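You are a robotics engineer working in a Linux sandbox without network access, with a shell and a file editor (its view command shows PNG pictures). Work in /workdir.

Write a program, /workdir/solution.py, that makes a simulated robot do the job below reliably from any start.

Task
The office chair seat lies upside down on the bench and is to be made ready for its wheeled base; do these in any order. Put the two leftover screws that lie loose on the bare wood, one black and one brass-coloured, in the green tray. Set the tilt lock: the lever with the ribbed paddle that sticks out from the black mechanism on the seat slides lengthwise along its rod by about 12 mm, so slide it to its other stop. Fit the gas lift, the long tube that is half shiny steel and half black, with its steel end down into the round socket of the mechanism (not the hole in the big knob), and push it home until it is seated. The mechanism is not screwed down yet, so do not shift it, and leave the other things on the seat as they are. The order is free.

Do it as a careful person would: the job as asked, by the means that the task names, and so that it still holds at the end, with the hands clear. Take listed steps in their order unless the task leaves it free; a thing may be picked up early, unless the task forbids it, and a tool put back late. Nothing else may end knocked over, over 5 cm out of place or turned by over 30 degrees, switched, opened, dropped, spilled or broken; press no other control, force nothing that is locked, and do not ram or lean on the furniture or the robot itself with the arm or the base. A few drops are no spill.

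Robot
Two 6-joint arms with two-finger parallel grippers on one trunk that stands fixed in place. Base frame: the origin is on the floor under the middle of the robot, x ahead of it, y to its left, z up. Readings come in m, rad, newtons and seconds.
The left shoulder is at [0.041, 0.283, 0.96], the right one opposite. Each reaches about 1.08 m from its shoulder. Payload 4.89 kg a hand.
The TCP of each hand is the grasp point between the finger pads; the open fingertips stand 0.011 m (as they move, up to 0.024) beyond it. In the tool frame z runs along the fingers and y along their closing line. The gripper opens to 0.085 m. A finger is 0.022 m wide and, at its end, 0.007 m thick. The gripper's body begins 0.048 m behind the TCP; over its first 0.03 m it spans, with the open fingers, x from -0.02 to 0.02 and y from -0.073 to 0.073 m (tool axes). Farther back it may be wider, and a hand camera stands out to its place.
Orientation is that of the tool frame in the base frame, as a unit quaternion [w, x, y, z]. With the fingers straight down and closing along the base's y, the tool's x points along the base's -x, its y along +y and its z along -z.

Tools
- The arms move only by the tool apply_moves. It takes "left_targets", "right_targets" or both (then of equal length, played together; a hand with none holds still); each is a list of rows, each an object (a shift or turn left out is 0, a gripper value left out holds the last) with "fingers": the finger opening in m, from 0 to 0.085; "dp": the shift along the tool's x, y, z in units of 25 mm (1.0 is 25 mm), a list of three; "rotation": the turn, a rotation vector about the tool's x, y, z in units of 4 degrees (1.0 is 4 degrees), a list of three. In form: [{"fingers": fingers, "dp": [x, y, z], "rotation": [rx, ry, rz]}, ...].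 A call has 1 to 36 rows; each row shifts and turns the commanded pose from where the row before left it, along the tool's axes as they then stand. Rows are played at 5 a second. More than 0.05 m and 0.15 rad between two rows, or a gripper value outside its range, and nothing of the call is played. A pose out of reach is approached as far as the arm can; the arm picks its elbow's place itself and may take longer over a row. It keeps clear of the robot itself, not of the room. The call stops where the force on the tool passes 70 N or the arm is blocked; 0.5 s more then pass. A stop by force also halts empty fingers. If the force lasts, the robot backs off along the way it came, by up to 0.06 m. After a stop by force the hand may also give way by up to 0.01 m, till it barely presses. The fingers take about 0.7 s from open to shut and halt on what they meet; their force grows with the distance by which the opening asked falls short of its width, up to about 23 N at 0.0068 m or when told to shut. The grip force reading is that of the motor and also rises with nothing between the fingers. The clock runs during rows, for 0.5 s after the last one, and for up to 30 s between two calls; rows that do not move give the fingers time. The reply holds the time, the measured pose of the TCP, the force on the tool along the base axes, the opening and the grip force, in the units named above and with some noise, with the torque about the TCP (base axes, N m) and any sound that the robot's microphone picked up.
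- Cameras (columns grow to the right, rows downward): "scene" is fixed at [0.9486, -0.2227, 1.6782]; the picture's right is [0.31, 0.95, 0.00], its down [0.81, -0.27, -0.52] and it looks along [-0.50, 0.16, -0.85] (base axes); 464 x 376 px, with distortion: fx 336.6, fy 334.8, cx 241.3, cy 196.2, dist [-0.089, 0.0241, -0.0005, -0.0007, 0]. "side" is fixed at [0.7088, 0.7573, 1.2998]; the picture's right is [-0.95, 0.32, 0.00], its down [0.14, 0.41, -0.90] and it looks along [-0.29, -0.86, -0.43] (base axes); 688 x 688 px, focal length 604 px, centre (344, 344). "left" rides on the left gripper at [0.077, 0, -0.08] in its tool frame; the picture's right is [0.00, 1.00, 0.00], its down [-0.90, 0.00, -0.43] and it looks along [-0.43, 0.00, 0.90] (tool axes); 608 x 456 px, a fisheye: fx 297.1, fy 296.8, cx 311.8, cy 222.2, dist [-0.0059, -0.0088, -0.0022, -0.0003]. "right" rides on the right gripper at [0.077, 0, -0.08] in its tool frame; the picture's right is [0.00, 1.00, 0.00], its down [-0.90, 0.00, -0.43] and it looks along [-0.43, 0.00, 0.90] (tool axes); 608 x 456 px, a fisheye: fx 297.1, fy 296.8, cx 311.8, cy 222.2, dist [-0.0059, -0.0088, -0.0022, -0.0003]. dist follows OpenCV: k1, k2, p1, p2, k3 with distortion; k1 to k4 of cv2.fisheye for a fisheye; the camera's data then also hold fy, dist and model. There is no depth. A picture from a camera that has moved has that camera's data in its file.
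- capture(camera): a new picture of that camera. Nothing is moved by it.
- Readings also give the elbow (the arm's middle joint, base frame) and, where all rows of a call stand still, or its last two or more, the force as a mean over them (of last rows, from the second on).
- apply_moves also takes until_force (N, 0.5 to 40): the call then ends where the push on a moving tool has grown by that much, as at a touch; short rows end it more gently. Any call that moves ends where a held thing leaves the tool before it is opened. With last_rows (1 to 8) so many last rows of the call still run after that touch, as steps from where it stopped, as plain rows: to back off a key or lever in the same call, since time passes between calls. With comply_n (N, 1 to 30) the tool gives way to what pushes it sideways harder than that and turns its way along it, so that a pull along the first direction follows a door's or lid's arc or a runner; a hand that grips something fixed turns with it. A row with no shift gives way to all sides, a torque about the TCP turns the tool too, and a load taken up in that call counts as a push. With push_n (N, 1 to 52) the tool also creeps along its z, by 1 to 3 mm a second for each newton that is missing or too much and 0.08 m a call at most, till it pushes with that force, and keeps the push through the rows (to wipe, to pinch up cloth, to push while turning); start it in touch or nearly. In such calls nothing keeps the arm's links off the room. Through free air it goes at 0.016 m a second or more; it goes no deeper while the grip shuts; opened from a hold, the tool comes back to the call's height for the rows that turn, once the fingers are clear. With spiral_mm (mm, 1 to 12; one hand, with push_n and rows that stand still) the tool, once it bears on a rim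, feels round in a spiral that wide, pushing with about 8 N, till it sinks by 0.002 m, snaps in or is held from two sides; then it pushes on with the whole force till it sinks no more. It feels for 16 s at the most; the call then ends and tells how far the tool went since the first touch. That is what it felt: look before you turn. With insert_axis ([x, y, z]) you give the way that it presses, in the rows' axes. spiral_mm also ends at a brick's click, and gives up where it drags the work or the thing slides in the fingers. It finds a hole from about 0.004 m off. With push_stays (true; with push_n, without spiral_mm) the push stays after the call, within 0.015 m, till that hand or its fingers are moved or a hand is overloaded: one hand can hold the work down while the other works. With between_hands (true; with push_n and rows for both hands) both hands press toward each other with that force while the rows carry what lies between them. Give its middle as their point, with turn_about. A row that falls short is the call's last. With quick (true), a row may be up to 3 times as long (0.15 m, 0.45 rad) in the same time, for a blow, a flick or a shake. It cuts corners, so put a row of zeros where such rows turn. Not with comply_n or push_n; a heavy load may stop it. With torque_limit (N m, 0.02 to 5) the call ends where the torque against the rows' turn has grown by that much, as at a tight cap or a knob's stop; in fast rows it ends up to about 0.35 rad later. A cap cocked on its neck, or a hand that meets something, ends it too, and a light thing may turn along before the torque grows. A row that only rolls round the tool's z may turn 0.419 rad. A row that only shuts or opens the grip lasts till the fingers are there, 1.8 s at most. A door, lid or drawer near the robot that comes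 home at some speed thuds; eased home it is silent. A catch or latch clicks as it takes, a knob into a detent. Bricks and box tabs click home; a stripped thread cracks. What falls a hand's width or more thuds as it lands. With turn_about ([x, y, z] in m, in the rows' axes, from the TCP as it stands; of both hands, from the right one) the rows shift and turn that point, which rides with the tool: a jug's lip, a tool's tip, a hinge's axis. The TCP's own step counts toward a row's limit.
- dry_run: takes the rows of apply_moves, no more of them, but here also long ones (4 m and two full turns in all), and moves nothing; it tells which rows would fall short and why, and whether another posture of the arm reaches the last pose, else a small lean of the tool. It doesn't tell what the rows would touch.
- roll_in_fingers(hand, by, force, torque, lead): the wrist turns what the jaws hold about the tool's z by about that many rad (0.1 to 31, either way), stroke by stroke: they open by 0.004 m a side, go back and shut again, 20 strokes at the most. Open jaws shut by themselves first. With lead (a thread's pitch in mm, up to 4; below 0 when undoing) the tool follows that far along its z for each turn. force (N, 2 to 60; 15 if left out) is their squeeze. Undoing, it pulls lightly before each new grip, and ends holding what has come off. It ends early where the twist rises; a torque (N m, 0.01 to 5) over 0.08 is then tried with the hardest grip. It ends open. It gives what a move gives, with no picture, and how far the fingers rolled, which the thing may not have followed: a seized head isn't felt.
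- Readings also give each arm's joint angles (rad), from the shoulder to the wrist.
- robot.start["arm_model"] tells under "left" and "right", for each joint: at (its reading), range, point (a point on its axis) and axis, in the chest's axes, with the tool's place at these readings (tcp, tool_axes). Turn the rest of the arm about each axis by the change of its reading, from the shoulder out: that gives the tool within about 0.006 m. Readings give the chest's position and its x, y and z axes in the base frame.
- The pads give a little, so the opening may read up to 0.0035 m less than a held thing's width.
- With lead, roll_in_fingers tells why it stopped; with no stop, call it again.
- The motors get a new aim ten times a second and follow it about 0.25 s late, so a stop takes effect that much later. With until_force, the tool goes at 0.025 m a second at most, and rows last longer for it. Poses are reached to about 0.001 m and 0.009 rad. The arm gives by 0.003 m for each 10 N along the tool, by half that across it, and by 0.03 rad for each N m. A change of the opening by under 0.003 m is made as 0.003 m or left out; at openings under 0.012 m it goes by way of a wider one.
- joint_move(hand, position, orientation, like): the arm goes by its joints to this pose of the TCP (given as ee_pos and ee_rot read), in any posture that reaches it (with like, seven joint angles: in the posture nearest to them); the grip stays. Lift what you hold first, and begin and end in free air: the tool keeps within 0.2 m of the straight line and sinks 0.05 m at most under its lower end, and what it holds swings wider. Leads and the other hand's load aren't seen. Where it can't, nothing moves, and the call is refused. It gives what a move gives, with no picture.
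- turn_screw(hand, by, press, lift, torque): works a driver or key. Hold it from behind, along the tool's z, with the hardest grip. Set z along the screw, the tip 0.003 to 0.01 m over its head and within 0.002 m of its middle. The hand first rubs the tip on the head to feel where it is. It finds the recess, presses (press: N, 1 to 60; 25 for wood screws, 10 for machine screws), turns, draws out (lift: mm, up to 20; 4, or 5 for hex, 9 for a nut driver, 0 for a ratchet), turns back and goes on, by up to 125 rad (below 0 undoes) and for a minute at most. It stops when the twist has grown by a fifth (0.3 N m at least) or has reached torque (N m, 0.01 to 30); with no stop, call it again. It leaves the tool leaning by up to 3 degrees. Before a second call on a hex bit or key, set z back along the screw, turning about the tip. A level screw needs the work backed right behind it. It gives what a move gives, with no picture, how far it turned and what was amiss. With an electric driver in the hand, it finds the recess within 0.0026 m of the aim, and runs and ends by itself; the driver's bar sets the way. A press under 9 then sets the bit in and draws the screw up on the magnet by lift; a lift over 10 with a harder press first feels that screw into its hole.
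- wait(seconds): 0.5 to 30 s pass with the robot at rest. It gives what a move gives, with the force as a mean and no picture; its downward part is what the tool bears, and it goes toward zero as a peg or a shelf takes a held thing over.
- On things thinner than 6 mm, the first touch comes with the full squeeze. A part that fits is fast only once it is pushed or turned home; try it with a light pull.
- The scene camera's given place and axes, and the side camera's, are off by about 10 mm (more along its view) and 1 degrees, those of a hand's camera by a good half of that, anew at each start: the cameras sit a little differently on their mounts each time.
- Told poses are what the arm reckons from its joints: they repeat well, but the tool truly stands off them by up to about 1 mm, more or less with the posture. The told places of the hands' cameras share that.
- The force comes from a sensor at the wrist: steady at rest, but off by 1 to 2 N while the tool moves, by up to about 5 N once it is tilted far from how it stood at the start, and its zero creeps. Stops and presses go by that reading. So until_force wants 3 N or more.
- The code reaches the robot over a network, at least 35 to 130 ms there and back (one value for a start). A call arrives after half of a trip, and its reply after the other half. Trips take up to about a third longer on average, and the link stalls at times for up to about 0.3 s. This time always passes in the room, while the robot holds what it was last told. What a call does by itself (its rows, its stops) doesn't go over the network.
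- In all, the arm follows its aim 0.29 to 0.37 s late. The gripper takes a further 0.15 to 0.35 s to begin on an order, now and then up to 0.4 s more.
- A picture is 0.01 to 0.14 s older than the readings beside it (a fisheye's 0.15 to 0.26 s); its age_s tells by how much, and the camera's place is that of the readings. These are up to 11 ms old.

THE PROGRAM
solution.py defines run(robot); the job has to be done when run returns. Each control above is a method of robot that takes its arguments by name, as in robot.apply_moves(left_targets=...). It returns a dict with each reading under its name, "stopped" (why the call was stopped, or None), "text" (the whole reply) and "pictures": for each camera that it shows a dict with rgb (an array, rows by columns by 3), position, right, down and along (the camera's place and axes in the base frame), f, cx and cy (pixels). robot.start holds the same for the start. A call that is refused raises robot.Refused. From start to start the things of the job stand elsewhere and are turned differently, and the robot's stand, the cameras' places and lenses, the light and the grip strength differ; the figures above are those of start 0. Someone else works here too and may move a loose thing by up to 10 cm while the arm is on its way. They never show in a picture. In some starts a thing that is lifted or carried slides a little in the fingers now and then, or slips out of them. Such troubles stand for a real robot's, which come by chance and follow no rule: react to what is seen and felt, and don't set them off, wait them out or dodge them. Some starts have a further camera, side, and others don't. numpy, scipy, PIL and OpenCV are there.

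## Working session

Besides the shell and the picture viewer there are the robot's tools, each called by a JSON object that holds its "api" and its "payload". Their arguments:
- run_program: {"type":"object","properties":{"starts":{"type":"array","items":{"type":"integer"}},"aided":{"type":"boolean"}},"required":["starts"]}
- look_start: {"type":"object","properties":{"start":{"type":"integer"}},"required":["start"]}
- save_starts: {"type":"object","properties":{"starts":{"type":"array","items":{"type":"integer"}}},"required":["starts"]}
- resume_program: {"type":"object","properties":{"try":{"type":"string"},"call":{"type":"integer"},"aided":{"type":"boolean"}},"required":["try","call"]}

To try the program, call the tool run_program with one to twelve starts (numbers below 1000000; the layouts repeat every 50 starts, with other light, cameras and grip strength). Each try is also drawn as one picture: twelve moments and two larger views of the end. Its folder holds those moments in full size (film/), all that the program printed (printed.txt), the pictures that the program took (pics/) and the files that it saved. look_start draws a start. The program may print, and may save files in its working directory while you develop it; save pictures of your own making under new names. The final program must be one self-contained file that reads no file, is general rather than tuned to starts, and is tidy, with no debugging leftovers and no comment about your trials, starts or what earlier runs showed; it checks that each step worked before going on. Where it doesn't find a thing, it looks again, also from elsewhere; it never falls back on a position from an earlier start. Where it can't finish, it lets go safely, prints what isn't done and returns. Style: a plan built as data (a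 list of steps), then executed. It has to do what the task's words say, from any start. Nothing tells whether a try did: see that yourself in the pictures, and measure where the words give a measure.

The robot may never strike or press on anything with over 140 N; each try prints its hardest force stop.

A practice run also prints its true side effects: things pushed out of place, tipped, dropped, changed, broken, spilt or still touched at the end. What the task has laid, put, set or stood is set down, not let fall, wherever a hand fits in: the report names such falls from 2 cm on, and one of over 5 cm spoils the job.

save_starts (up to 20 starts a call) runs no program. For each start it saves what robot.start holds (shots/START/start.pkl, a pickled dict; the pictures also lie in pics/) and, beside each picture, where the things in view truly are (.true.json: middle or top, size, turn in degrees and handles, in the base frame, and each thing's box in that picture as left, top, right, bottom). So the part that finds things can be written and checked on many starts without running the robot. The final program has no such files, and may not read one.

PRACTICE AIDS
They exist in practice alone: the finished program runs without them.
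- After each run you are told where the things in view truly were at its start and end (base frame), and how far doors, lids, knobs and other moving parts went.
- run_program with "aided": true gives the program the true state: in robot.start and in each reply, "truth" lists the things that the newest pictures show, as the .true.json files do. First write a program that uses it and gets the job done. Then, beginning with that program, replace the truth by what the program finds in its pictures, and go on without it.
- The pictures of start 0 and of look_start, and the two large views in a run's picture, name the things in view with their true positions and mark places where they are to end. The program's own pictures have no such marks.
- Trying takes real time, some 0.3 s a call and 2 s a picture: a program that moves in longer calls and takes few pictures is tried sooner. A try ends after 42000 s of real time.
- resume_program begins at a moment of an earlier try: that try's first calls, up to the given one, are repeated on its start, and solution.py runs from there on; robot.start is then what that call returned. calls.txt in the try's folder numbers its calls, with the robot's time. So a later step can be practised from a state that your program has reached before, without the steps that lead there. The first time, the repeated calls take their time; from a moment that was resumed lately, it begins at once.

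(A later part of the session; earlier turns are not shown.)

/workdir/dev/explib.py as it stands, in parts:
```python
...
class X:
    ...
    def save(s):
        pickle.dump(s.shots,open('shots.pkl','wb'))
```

View /workdir/runs/065_start10149/film.png

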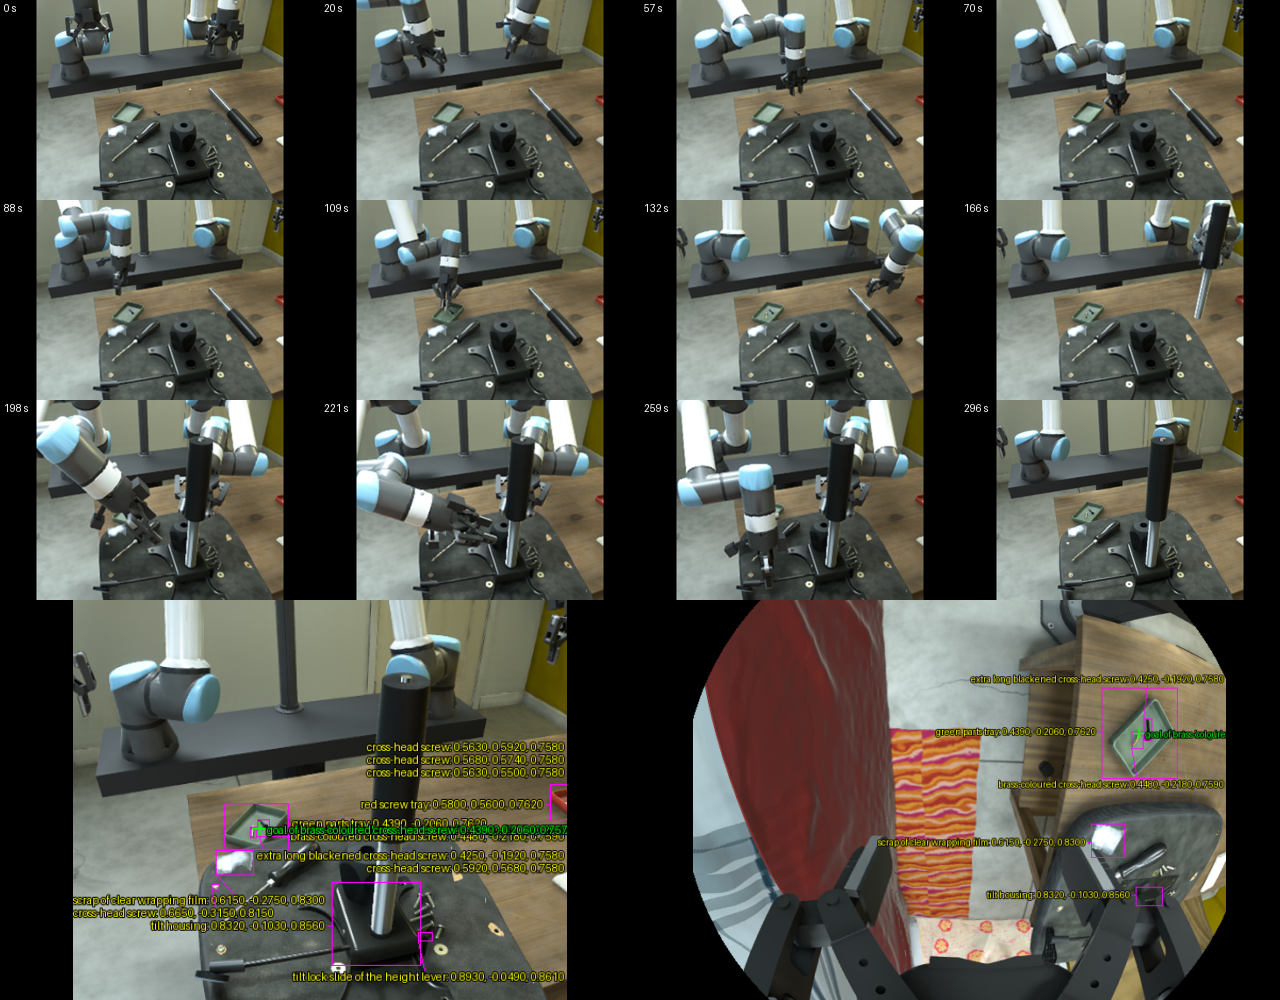

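```bash
cd /workdir && python3 - <<'E'
from PIL import Image, ImageDraw
names="090_left 098_left 104_left 108_left 111_left 114_left 118_left 122_left 125_left 128_left 134_left 141_left".split()
W,H=456,342
im=Image.new("RGB",(W*4,H*3))
for i,n in enumerate(names):
    a=Image.open(f"runs/065_start9556/pics/{n}.png").convert("RGB").resize((W,H))
    ImageDraw.Draw(a).text((5,5),n,fill=(255,255,0))
    im.paste(a,((i%4)*W,(i//4)*H))
im.save("/tmp/m9556.png")
E
cat src/h_lift.py
```

```text
# ---------------------------------------------------------------- the job: gas lift and tilt lock

LIFT_WEIGHT, GRIP_ON_SLEEVE, GRIP_LEAN = 9.7, 0.022, 20
SLEEVE_OPENING, STEEL_OPENING = 0.07, 0.046
TIP_HOVER, BORE_DEPTH = 0.045, 0.031
SEAT_CROSSING = (-0.17, 0.24, -0.01)
PECKS = [0 * UP] + [0.0013 * heading(angle) for angle in (60, 240, 120, 300, 0, 180)]


class Fitting:
    """The left hand brings the gas lift by its sleeve and then holds the mechanism down through it; the right one does the rest."""

    def __init__(self, place):
        self.place = place
        self.arms = place.arms
        self.mechanism = None
        self.tip = self.axis = None
        self.hemmed_in = False
        self.hanging = 0.0
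        self.lever_start = None

    def on_mechanism(self, x, y, z):
        """A point given in the mechanism's axes, from the middle of the socket's rim."""
        return self.mechanism.at + turn(UP, self.mechanism.angle) @ [x, y, z]

    def tip_place(self):
        place, rot = self.arms.pose("left")
        return place + rot @ self.tip

    def depth(self):
        return self.mechanism.at[2] - self.tip_place()[2]

    def push(self):
        """How hard the left hand pushes the lift down, beyond letting it rest by its weight."""
        return self.arms.force("left")[2] - self.hanging - LIFT_WEIGHT

    def upright_pose(self, tip):
        """The left hand's pose that holds the lift plumb with its lower end at tip."""
        rot = tool(self.mechanism.angle - 31, GRIP_LEAN - 90)
        rot = Rotation.align_vectors([UP], [rot @ self.axis])[0].as_matrix() @ rot
        return tip - rot @ self.tip, rot

    def follow(self, slid):
        """Allow for the lift having slid that far along its axis in the fingers."""
        self.tip = self.tip + self.axis * slid
        self.place.load.way_back[:] = [(place - rot @ self.axis * slid, rot) for place, rot in self.place.load.way_back]

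    def check_held(self, resting=False):
        """See that the sleeve is in the fingers, and follow the lift if it has slid along in them; tells by how much."""
        if abs(self.arms.width("left") - 2 * SLEEVE_RADIUS) > 0.006:
            raise Trouble("the gas lift's sleeve is not in the fingers")
        axis = self.arms.pose("left")[1] @ self.axis
        slid, score = find_shoulder(self.place.look("left"), self.tip_place() + axis * STEEL_LENGTH, axis)
        log("held", slid, score)
        if score < 0.25 + 0.2 * axis[2] or resting and slid > -0.02:
            if axis[2] > 0.99:
                self.sound_bench()
            raise Trouble("the gas lift is not seen to be held near its middle")
        if abs(slid) > 0.005:
            self.follow(slid)
        return slid

    def sound_bench(self):
        """Raise the upright lift a little, take it back to where it was stood up, and feel there how far it hangs out of the fingers."""
        here = self.arms.pose("left")
        upright = [here] + [pose for pose in self.place.load.way_back if (pose[1] @ self.axis)[2] > 0.99]
        to_go = [np.linalg.norm((place - upright[-1][0])[:2]) for place, _ in upright]
        way = [(at_height(place, here[0][2] + 0.03), rot) for (place, rot), left in zip(upright, to_go) if left <= to_go[0]]
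        self.arms.go("left", *way, stride=0.025, swing=0.1, until_force=20)
        if self.arms.feel("left", UP * (self.place.scene.bench - self.tip_place()[2] - 0.02), 4):
            log("sounded", self.place.scene.bench - self.tip_place()[2])
            self.follow(self.place.scene.bench - self.tip_place()[2])

    def stand_in_socket(self):
        hindrance = self.place.carry(self.pick(), swing=0.1)
        self.check_held()
        if hindrance:
            raise Trouble(f"the gas lift did not come upright ({hindrance})")
        for point in self.way_over_seat(self.tip_place()) + [self.on_mechanism(0, 0, TIP_HOVER)]:
            self.bring(point)
        for _ in range(3):
            self.line_up()
            if any(self.enter(offset) for offset in PECKS):
                self.place.load = None
                return
            self.arms.go("left", self.upright_pose(self.on_mechanism(0, 0, TIP_HOVER)), stride=0.01)
        raise Trouble("the gas lift does not enter the socket")

    @staticmethod
    def grasp_pose(lift):
        return lift.at + heading(lift.angle) * GRIP_ON_SLEEVE, tool(wrap(lift.angle), GRIP_LEAN)

    def ways_upright(self, lift, grasp):
        """Paths that stand the lift up over the strip of bench that it lay on, first those from which a fall would end there."""
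        axis, shares = heading(lift.angle), np.linspace(0.25, 1, 4)
        start = lift.at - axis * STEEL_LENGTH
        swing = yaw_of(self.upright_pose(start)[1]) - wrap(lift.angle)
        for advance, swung in itertools.product((0.06, 0.11, 0.16, 0.22, 0.3), (0 * shares, shares ** 2, shares)):
            rots = [turn(UP, swing * part) @ turn(heading(lift.angle - 90), 90 * share) @ grasp[1] for share, part in zip(shares, swung)]
            yield [(start + axis * advance * share - rot @ self.tip, rot) for share, rot in zip(shares, rots)]

    def way_over_seat(self, tip):
        """The points that take the lift's lower end from tip low over the seat, to the side of the socket that is free of the knob."""
        edge = self.on_mechanism(*SEAT_CROSSING)
        return [at_height(tip, edge[2]), edge, self.on_mechanism(0, 0.12, TIP_HOVER)]

    def way_over_sleeve(self, rot):
        """The left hand's path to where, turned like that, it looks down on the lying lift."""
        return self.place.way_to("left", (self.grasp_pose(self.place.scene.lift)[0], rot))

    def choose_way(self):
        """A way to stand the lift up, if the hand has room to take its sleeve and to follow one."""
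        scene = self.place.scene
        room, hand, grasp = scene.room("lift"), hand_points(SLEEVE_OPENING), self.grasp_pose(scene.lift)
        if self.hemmed_in or clearance(room, hand, [grasp]) < 0.001:
            return None
        self.axis = grasp[1].T @ heading(scene.lift.angle)
        self.tip = -self.axis * (STEEL_LENGTH + GRIP_ON_SLEEVE)
        core = self.tip + np.linspace(0, STEEL_LENGTH + SLEEVE_LENGTH, 30)[:, None] * self.axis
        for path in self.ways_upright(scene.lift, grasp):
            poses = poses_along(path, 0.015, 0.1)
            onward = [self.upright_pose(point) for point in self.way_over_seat(path[-1][0] + path[-1][1] @ self.tip)]
            if (clearance(room, core, poses) > STEEL_RADIUS and clearance(room, hand, poses) > 0.003
                    and self.arms.can_follow("left", self.way_over_sleeve(grasp[1]) + [grasp] + path + onward)):
                log("way", path[-1][0], yaw_of(path[-1][1]))
                return [(grasp[0] + UP * 0.01, grasp[1])] + path
        return None

    def choose_drag(self):
        """A free place to take the steel, as near the sleeve as may be, and a shift from there, sideways or steel first, onto bare wood."""
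        scene = self.place.scene
        lift, room, narrow, wide = scene.lift, scene.room("lift"), hand_points(STEEL_OPENING), hand_points(SLEEVE_OPENING)
        axis, side = heading(lift.angle), heading(lift.angle + 90)
        shifts = [side * across for across in (0.06, -0.06, 0.09, -0.09)] + [axis * -along for along in (0.12, 0.2, 0.28)]
        options = []
        for station, lean, shift in itertools.product(np.arange(0.03, 0.19, 0.015), (0, -20), shifts):
            pose, moved = (lift.at - axis * station + UP * 0.009, tool(wrap(lift.angle), lean)), lift._replace(at=lift.at + shift)
            free = clearance(room, narrow, poses_along([pose, (pose[0] + shift, pose[1])], 0.02, 1))
            bed = moved.at + np.linspace(-STEEL_LENGTH, SLEEVE_LENGTH, 40)[:, None] * axis
            bare = (scene.is_bare(bed) | (beside(bed, LIFT_SHAPE, lift.at, lift.angle) < 0.016)).mean()
            gained = min(clearance(room, wide, [self.grasp_pose(moved)]), 0.015)
            if free > 0.004 and bare > 0.8 and gained > 0.004:
                options.append((station + np.linalg.norm(shift) - 5 * (min(free, 0.012) + gained) - bare, pose, shift))
        for _, pose, shift in sorted(options, key=lambda option: option[0])[:30]:
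            if self.arms.can_follow("left", self.way_over_sleeve(pose[1]) + [pose, (pose[0] + shift, pose[1])]):
                return pose, shift
        return None

    def take(self, pose, opening, radius):
        """See from above that the lift still lies there, and shut the fingers on its part of that radius, and on nothing else."""
        scene = self.place.scene
        view = self.place.look("left", *self.way_over_sleeve(pose[1]), opening=WIDE_OPEN)
        lift = find_lift([view], around(scene.lift.at, 0.3), scene.bench)
        log("lift close", lift, (lift.at - scene.lift.at) * 1000, pose[0])
        if lift.score < 0.28 or np.linalg.norm(lift.at - scene.lift.at) > 0.008 or abs(wrap(lift.angle - scene.lift.angle)) > 5:
            raise Trouble("the gas lift is no longer where it was")
        self.arms.go("left", self.place.above(pose, HOVER_HEIGHT - 0.005), opening=opening)
        self.hemmed_in = radius == SLEEVE_RADIUS
        if self.place.lower("left", pose, 0.1, 0.005) > 0.004:
            raise Trouble("something is in the way to the gas lift")
        self.arms.grip(["left"], 0.0)
        self.place.load = Load("left", [pose], opening)
        log("taken", self.arms.width("left"))
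        if not -0.005 < self.arms.width("left") - 2 * radius < 0.0016:
            raise Trouble("what is in the fingers is not just the gas lift")
        self.hemmed_in = False

    def draw_clear(self):
        """Drag the lift by its steel, away from whatever leaves the hand no room."""
        self.hemmed_in = False
        drag = self.choose_drag()
        log("drag", drag)
        if not drag:
            raise Trouble("there is no room to take the gas lift")
        pose, shift = drag
        self.take(pose, STEEL_OPENING, STEEL_RADIUS)
        self.arms.feel("left", shift, 15)
        log("dragged", (self.arms.place("left") - pose[0]) * 1000, self.arms.width("left"), self.arms.force("left"))
        self.place.load.way_back[:] = [self.arms.pose("left")]
        self.place.put_back()

    def pick(self):
        """Take the lift off the bench by its sleeve; gives the path that stands it up."""
        for _ in range(3):
            scene = self.place.current_scene()
            if not (scene.lift and scene.mechanism):
                raise Trouble("the gas lift or the mechanism is not to be seen")
            self.mechanism = scene.mechanism
            self.place.park("right")
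            path = self.choose_way()
            if path:
                self.take(self.grasp_pose(scene.lift), SLEEVE_OPENING, SLEEVE_RADIUS)
                if abs(self.check_held()) > 0.012:
                    raise Trouble("the gas lift is not held where it was meant to be")
                return path
            self.draw_clear()
        raise Trouble("there is no room to stand the gas lift up")

    def bring(self, point):
        """Take the upright lift's lower end to the point; where it slides down onto something, stop, raise it and go on."""
        for _ in range(4):
            self.hanging = self.arms.force("left")[2]
            hindrance = self.place.carry([self.upright_pose(point)], swing=0.1, until_force=6)
            slid = self.check_held(resting=self.push() > -LIFT_WEIGHT / 2)
            if not hindrance:
                return
            self.arms.shift(["left"], UP * (0.005 - slid))
        raise Trouble(f"the gas lift did not get to the socket ({hindrance})")

    def socket_views(self):
        yaws = sorted(self.mechanism.angle + np.array([37, 86]), key=lambda yaw: abs(yaw - yaw_of(self.arms.pose("right")[1])))
        return [self.place.look("right", facing(self.on_mechanism(0, 0, 0.055), 0.24, yaw, -36), opening=WIDE_OPEN) for yaw in yaws]

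    def sight_lift(self):
        """See the tube and the socket together from two sides, so that the camera's own errors drop out."""
        views = self.socket_views()
        self.check_held()
        tip, axis, score = find_tube(views, self.tip_place())
        rims = [find_socket(view, self.mechanism.at) for view in views]
        log("tube", (tip - self.tip_place()) * 1000, axis, score, [((rim.at - self.mechanism.at) * 1000, rim.score) for rim in rims])
        if score < 0.15 or min(rim.score for rim in rims) < 0.25:
            raise Trouble("the gas lift's end and the socket are not to be seen together")
        sides = np.array([np.cross(UP, view.place - rim.at) for view, rim in zip(views, rims)] + [UP])
        socket = np.linalg.solve(sides, [side @ rim.at for side, rim in zip(sides, rims + rims[:1])])
        place, rot = self.arms.pose("left")
        self.mechanism, self.tip, self.axis = self.mechanism._replace(at=socket), rot.T @ (tip - place), rot.T @ axis
        log("socket", socket, "tip", tip)

    def line_up(self):
        for _ in range(4):
            self.sight_lift()
            off = np.linalg.norm((self.tip_place() - self.mechanism.at)[:2])
            lean = np.linalg.norm((self.arms.pose("left")[1] @ self.axis)[:2])
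            if off < 0.005 and lean < 0.02:
                break
            self.arms.go("left", self.upright_pose(self.on_mechanism(0, 0, TIP_HOVER)), stride=0.01, swing=0.04)
        self.arms.go("left", self.upright_pose(self.on_mechanism(0, 0, 0.004)), stride=0.008, swing=0.04)
        self.hanging = self.arms.force("left")[2]

    def enter(self, offset):
        """Lower the lift that much off the socket's middle; tells whether it went down the bore."""
        for _ in range(4):
            miss = self.mechanism.at + offset - self.tip_place()
            log("miss", miss * 1000)
            if np.linalg.norm(miss[:2]) < 0.0003 and abs(miss[2]) < 0.005:
                break
            self.arms.shift(["left"], miss, 0.004)
        self.arms.feel("left", UP * -(BORE_DEPTH + 0.035), 4, 0.002)
        self.check_held()
        log("entered", offset, (self.tip_place() - self.mechanism.at) * 1000, self.push())
        if self.depth() > 0.02:
            return True
        self.arms.shift(["left"], UP * self.depth(), 0.004)
        return False

    def press(self, force, most=0.016):
        """Bring the left hand's push on the lift to that force."""
        gone = 0.0
        for _ in range(12):
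            step = np.clip((force - self.push()) / 2500, -0.003, 0.003)
            if abs(force - self.push()) < 1.5 or abs(gone + step) > most:
                break
            self.arms.shift(["left"], UP * -step)
            gone += step
            log("press", step, self.push(), self.depth())

    def push_home(self):
        """With the lift resting in the bore, the right hand takes the steel and both push until it snaps in."""
        self.press(2)
        rot = tool(self.mechanism.angle + 86, -60)
        steel = self.on_mechanism(0, 0, 0.097)
        before = steel - rot[:, 2] * 0.08, rot
        self.arms.go("right", before, opening=0.055)
        self.arms.go("right", (steel, rot), stride=0.015)
        unloaded = self.arms.force("right")
        self.arms.snapped = False
        self.arms.grip(["right"], 0.0)
        log("steel", self.arms.width("right"), self.arms.force("right") - unloaded, self.arms.force("left"))
        if abs(self.arms.width("right") - 2 * STEEL_RADIUS) < 0.005:
            for _ in range(16):
                if self.arms.snapped or self.push() + (self.arms.force("right") - unloaded)[2] > 46:
                    break
                self.arms.shift(HANDS, UP * -0.001)
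                log("push", self.push(), self.arms.force("right") - unloaded, self.depth())
        self.arms.grip(["right"], 0.055)
        self.arms.go("right", before, stride=0.02)
        self.press(0)
        self.press(-LIFT_WEIGHT - 5, most=0.011)
        fast = self.push() < -LIFT_WEIGHT - 3
        log("pulled", self.push(), self.depth())
        self.press(0)
        if not fast:
            raise Trouble("the gas lift is not fast in the socket")

    def rod_pose(self, hub, rod_bearing):
        """The right hand's pose on the rod next to the hub, leaning away from the paddle."""
        axis = heading(rod_bearing)
        rot = turn(axis, -18) @ tool(rod_bearing)
        return hub + axis * 0.02 - rot[:, 2] * 0.008, rot

    def sight_lever(self):
        """The lever, and how far it stands from the middle of its travel toward the mechanism."""
        halfway = self.on_mechanism(*HUB_HALFWAY)
        place, rot = self.rod_pose(halfway, self.mechanism.angle + 88)
        lever = find_lever(self.place.look("right", (place - rot[:, 2] * 0.1, rot), opening=0.06), self.mechanism)
        log("lever", lever, (lever.at - halfway) * 1000)
        if lever.score < 0.1:
            raise Trouble("the lever is not to be seen")
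        return lever, (lever.at - halfway) @ heading(self.mechanism.angle + 90)

    def slide_lever(self):
        lever, before = self.sight_lever()
        if self.lever_start is None:
            self.lever_start = before
        sign = -np.sign(self.lever_start)
        way, left_to_go = sign * heading(self.mechanism.angle + 90), LEVER_TRAVEL - sign * (before - self.lever_start)
        self.press(15)
        place, rot = self.rod_pose(lever.at, lever.angle)
        self.arms.go("right", (place - rot[:, 2] * 0.04, rot), opening=0.036)
        self.arms.feel("right", rot[:, 2] * 0.04, 4)
        unloaded = self.arms.force("right")
        self.arms.grip(["right"], 0.0)
        gripped = self.arms.place("right")
        log("rod", self.arms.width("right"), (gripped - place) * 1000, self.arms.force("right") - unloaded)
        for _ in range(24 if abs(self.arms.width("right") - 2 * ROD_RADIUS) < 0.004 else 0):
            self.arms.shift(["right"], way * 0.001)
            gone, force = (self.arms.place("right") - gripped) @ way, (unloaded - self.arms.force("right")) @ way
            log("slide", round(gone * 1000, 1), round(force, 1), self.arms.force("right") - unloaded, self.arms.force("left"))
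            if force > (6 if gone > left_to_go - 0.002 else 18):
                break
        self.arms.grip(["right"], 0.036)
        self.press(0)
        if sign * (self.sight_lever()[1] - self.lever_start) < LEVER_TRAVEL - 0.002:
            raise Trouble("the lever has not reached its other stop")

    def back_off(self):
        """Draw the right hand back if it is at the mechanism, and ease the left hand's push."""
        place, rot = self.arms.pose("right")
        if self.arms.width("right") < 0.035:
            self.arms.grip(["right"], self.arms.width("right") + 0.028)
        if self.arms.width("right") < WIDE_OPEN - 0.01:
            self.arms.travel({"right": [(place - rot[:, 2] * 0.08, rot)]}, stride=0.02)
        self.ease()

    def ease(self):
        if self.arms.width("left") < WIDE_OPEN - 0.01:
            self.press(0)

    def let_go(self):
        """Take the left hand off the lift, and see that the lift stays plumb."""
        self.ease()
        self.arms.grip(["left"], WIDE_OPEN)
        place, rot = self.arms.pose("left")
        away = np.linalg.norm((place - self.mechanism.at)[:2])
        self.arms.go("left", (place - rot[:, 2] * (0.14 - away), rot), stride=0.02)
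        _, axis, score = find_tube(self.socket_views(), self.mechanism.at)
        log("standing", axis, score)
        if score < 0.15 or np.linalg.norm(axis[:2]) > np.radians(2.5):
            raise Trouble("the gas lift is not seen to stand plumb")
```

View /tmp/m9556.png

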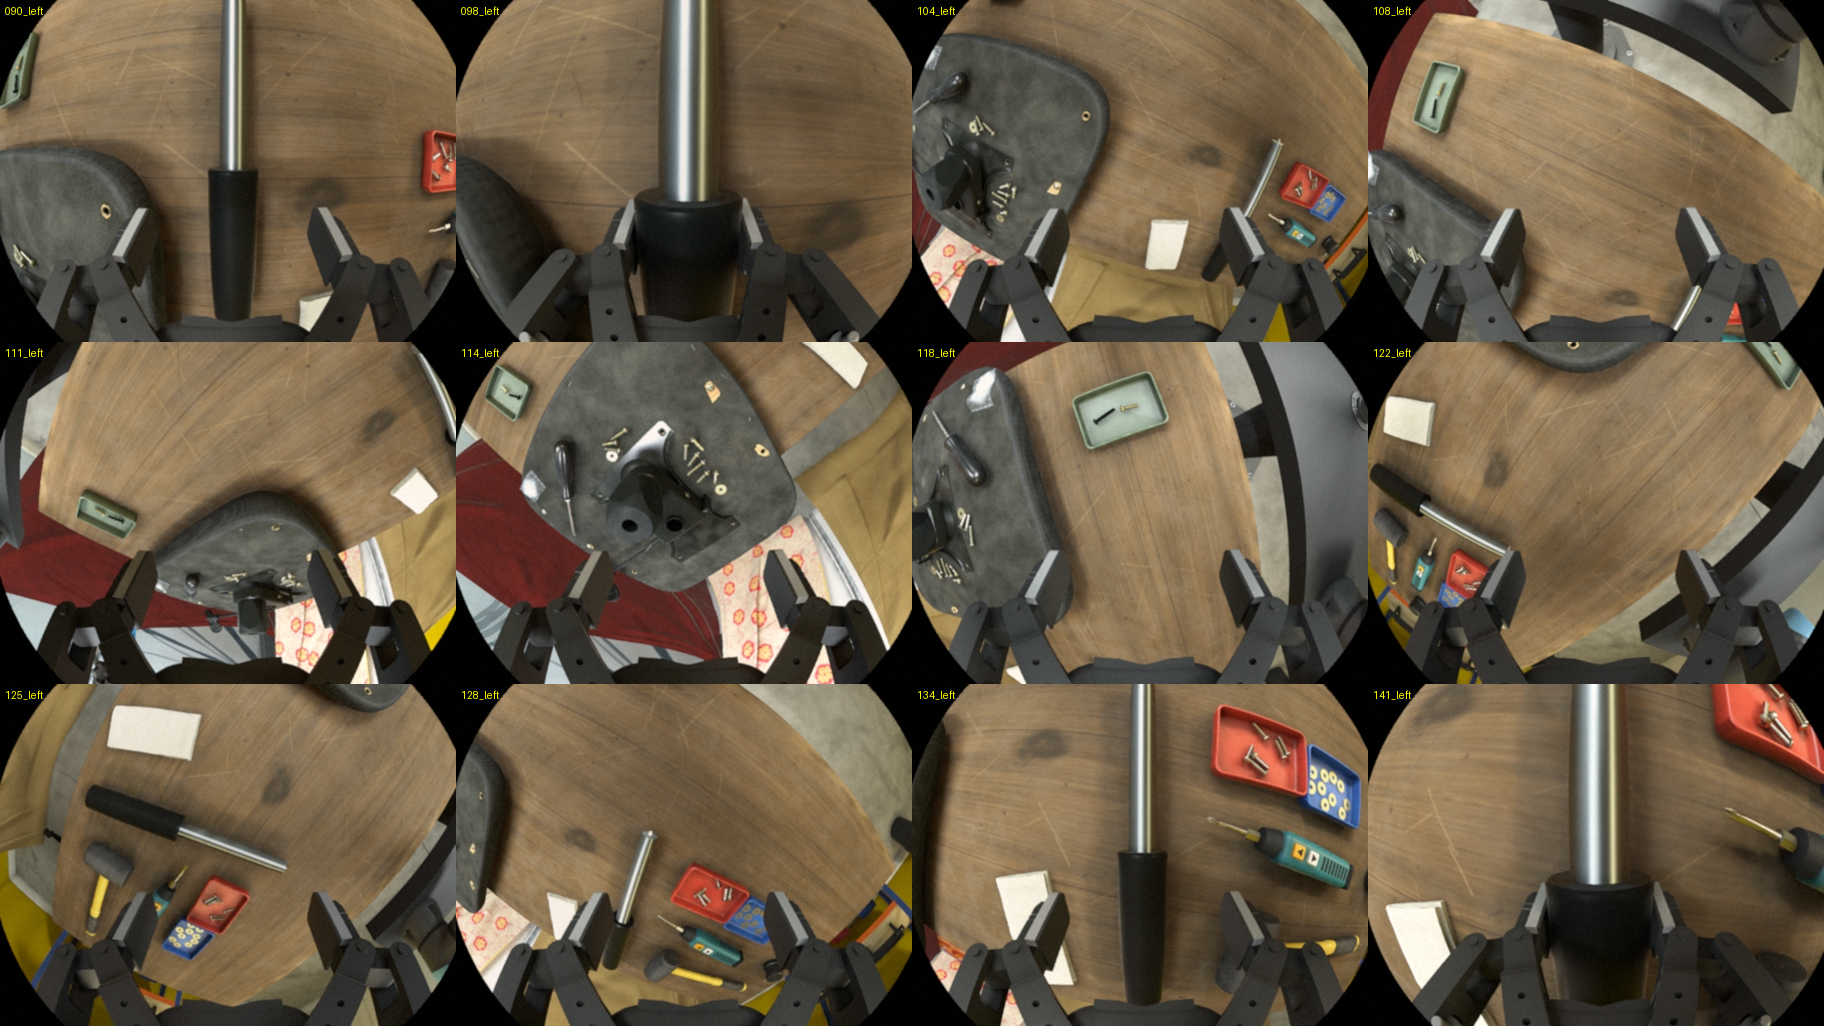

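```bash
cd /workdir && cmp solution.py v/sol_final_065.py && cmp solution.py runs/065_start10149/solution.py && echo "same as tested"; python3 -m py_compile solution.py && echo compiles; grep -nE "\bopen\(|pickle|imwrite|\.save\(|truth|\blog\(|np\.load|print\(" solution.py; grep -nE "^(import|from) " solution.py; tail -n 45 solution.py
```

```text
same as tested
compiles
209:        self.log = np.log(self.rgb.astype(np.float32) + 6)
1490:            print(f"{step.what}: {mishap}")
1502:    print("not done: " + "; ".join(undone) if undone else "all done")
2:import itertools
3:from collections import namedtuple
4:from contextlib import suppress
5:from functools import partial
7:import cv2
8:import numpy as np
9:from scipy import ndimage
10:from scipy.optimize import least_squares
11:from scipy.spatial.transform import Rotation
        _, axis, score = find_tube(self.socket_views(), self.mechanism.at)
        if score < 0.15 or np.linalg.norm(axis[:2]) > np.radians(2.5):
            raise Trouble("the gas lift is not seen to stand plumb")


# ---------------------------------------------------------------- the plan

Step = namedtuple("Step", "what do recover tries after", defaults=[None])


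def make_plan(place):
    screws, fitting = Screws(place), Fitting(place)
    standing = "stand the gas lift in the socket"
    return [
        Step("put the black screw in the tray", partial(screws.stow, "black"), place.put_back, 8),
        Step("put the brass screw in the tray", partial(screws.stow, "brass"), place.put_back, 8),
        Step(standing, fitting.stand_in_socket, place.put_back, 7),
        Step("push the gas lift home", fitting.push_home, fitting.back_off, 4, after=standing),
        Step("slide the tilt lock", fitting.slide_lever, fitting.back_off, 3, after=standing),
        Step("let go of the gas lift", fitting.let_go, fitting.back_off, 2, after=standing),
        Step("take the right hand away", partial(place.park, "right"), place.arms.rest, 2),
        Step("take the left hand away", partial(place.park, "left"), place.arms.rest, 2),
    ]


def carry_out(step, mishaps):
    """Try the step until its own checks pass; tells whether they did."""
    for _ in range(step.tries):
        try:
            step.do()
            return True
        except mishaps as mishap:
            print(f"{step.what}: {mishap}")
            with suppress(*mishaps):
                step.recover()
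    return False


def run(robot):
    mishaps = (Trouble, robot.Refused, ValueError, IndexError, cv2.error)
    undone = []
    for step in make_plan(Workplace(robot)):
        if step.after in undone or not carry_out(step, mishaps):
            undone.append(step.what)
    print("not done: " + "; ".join(undone) if undone else "all done")
```

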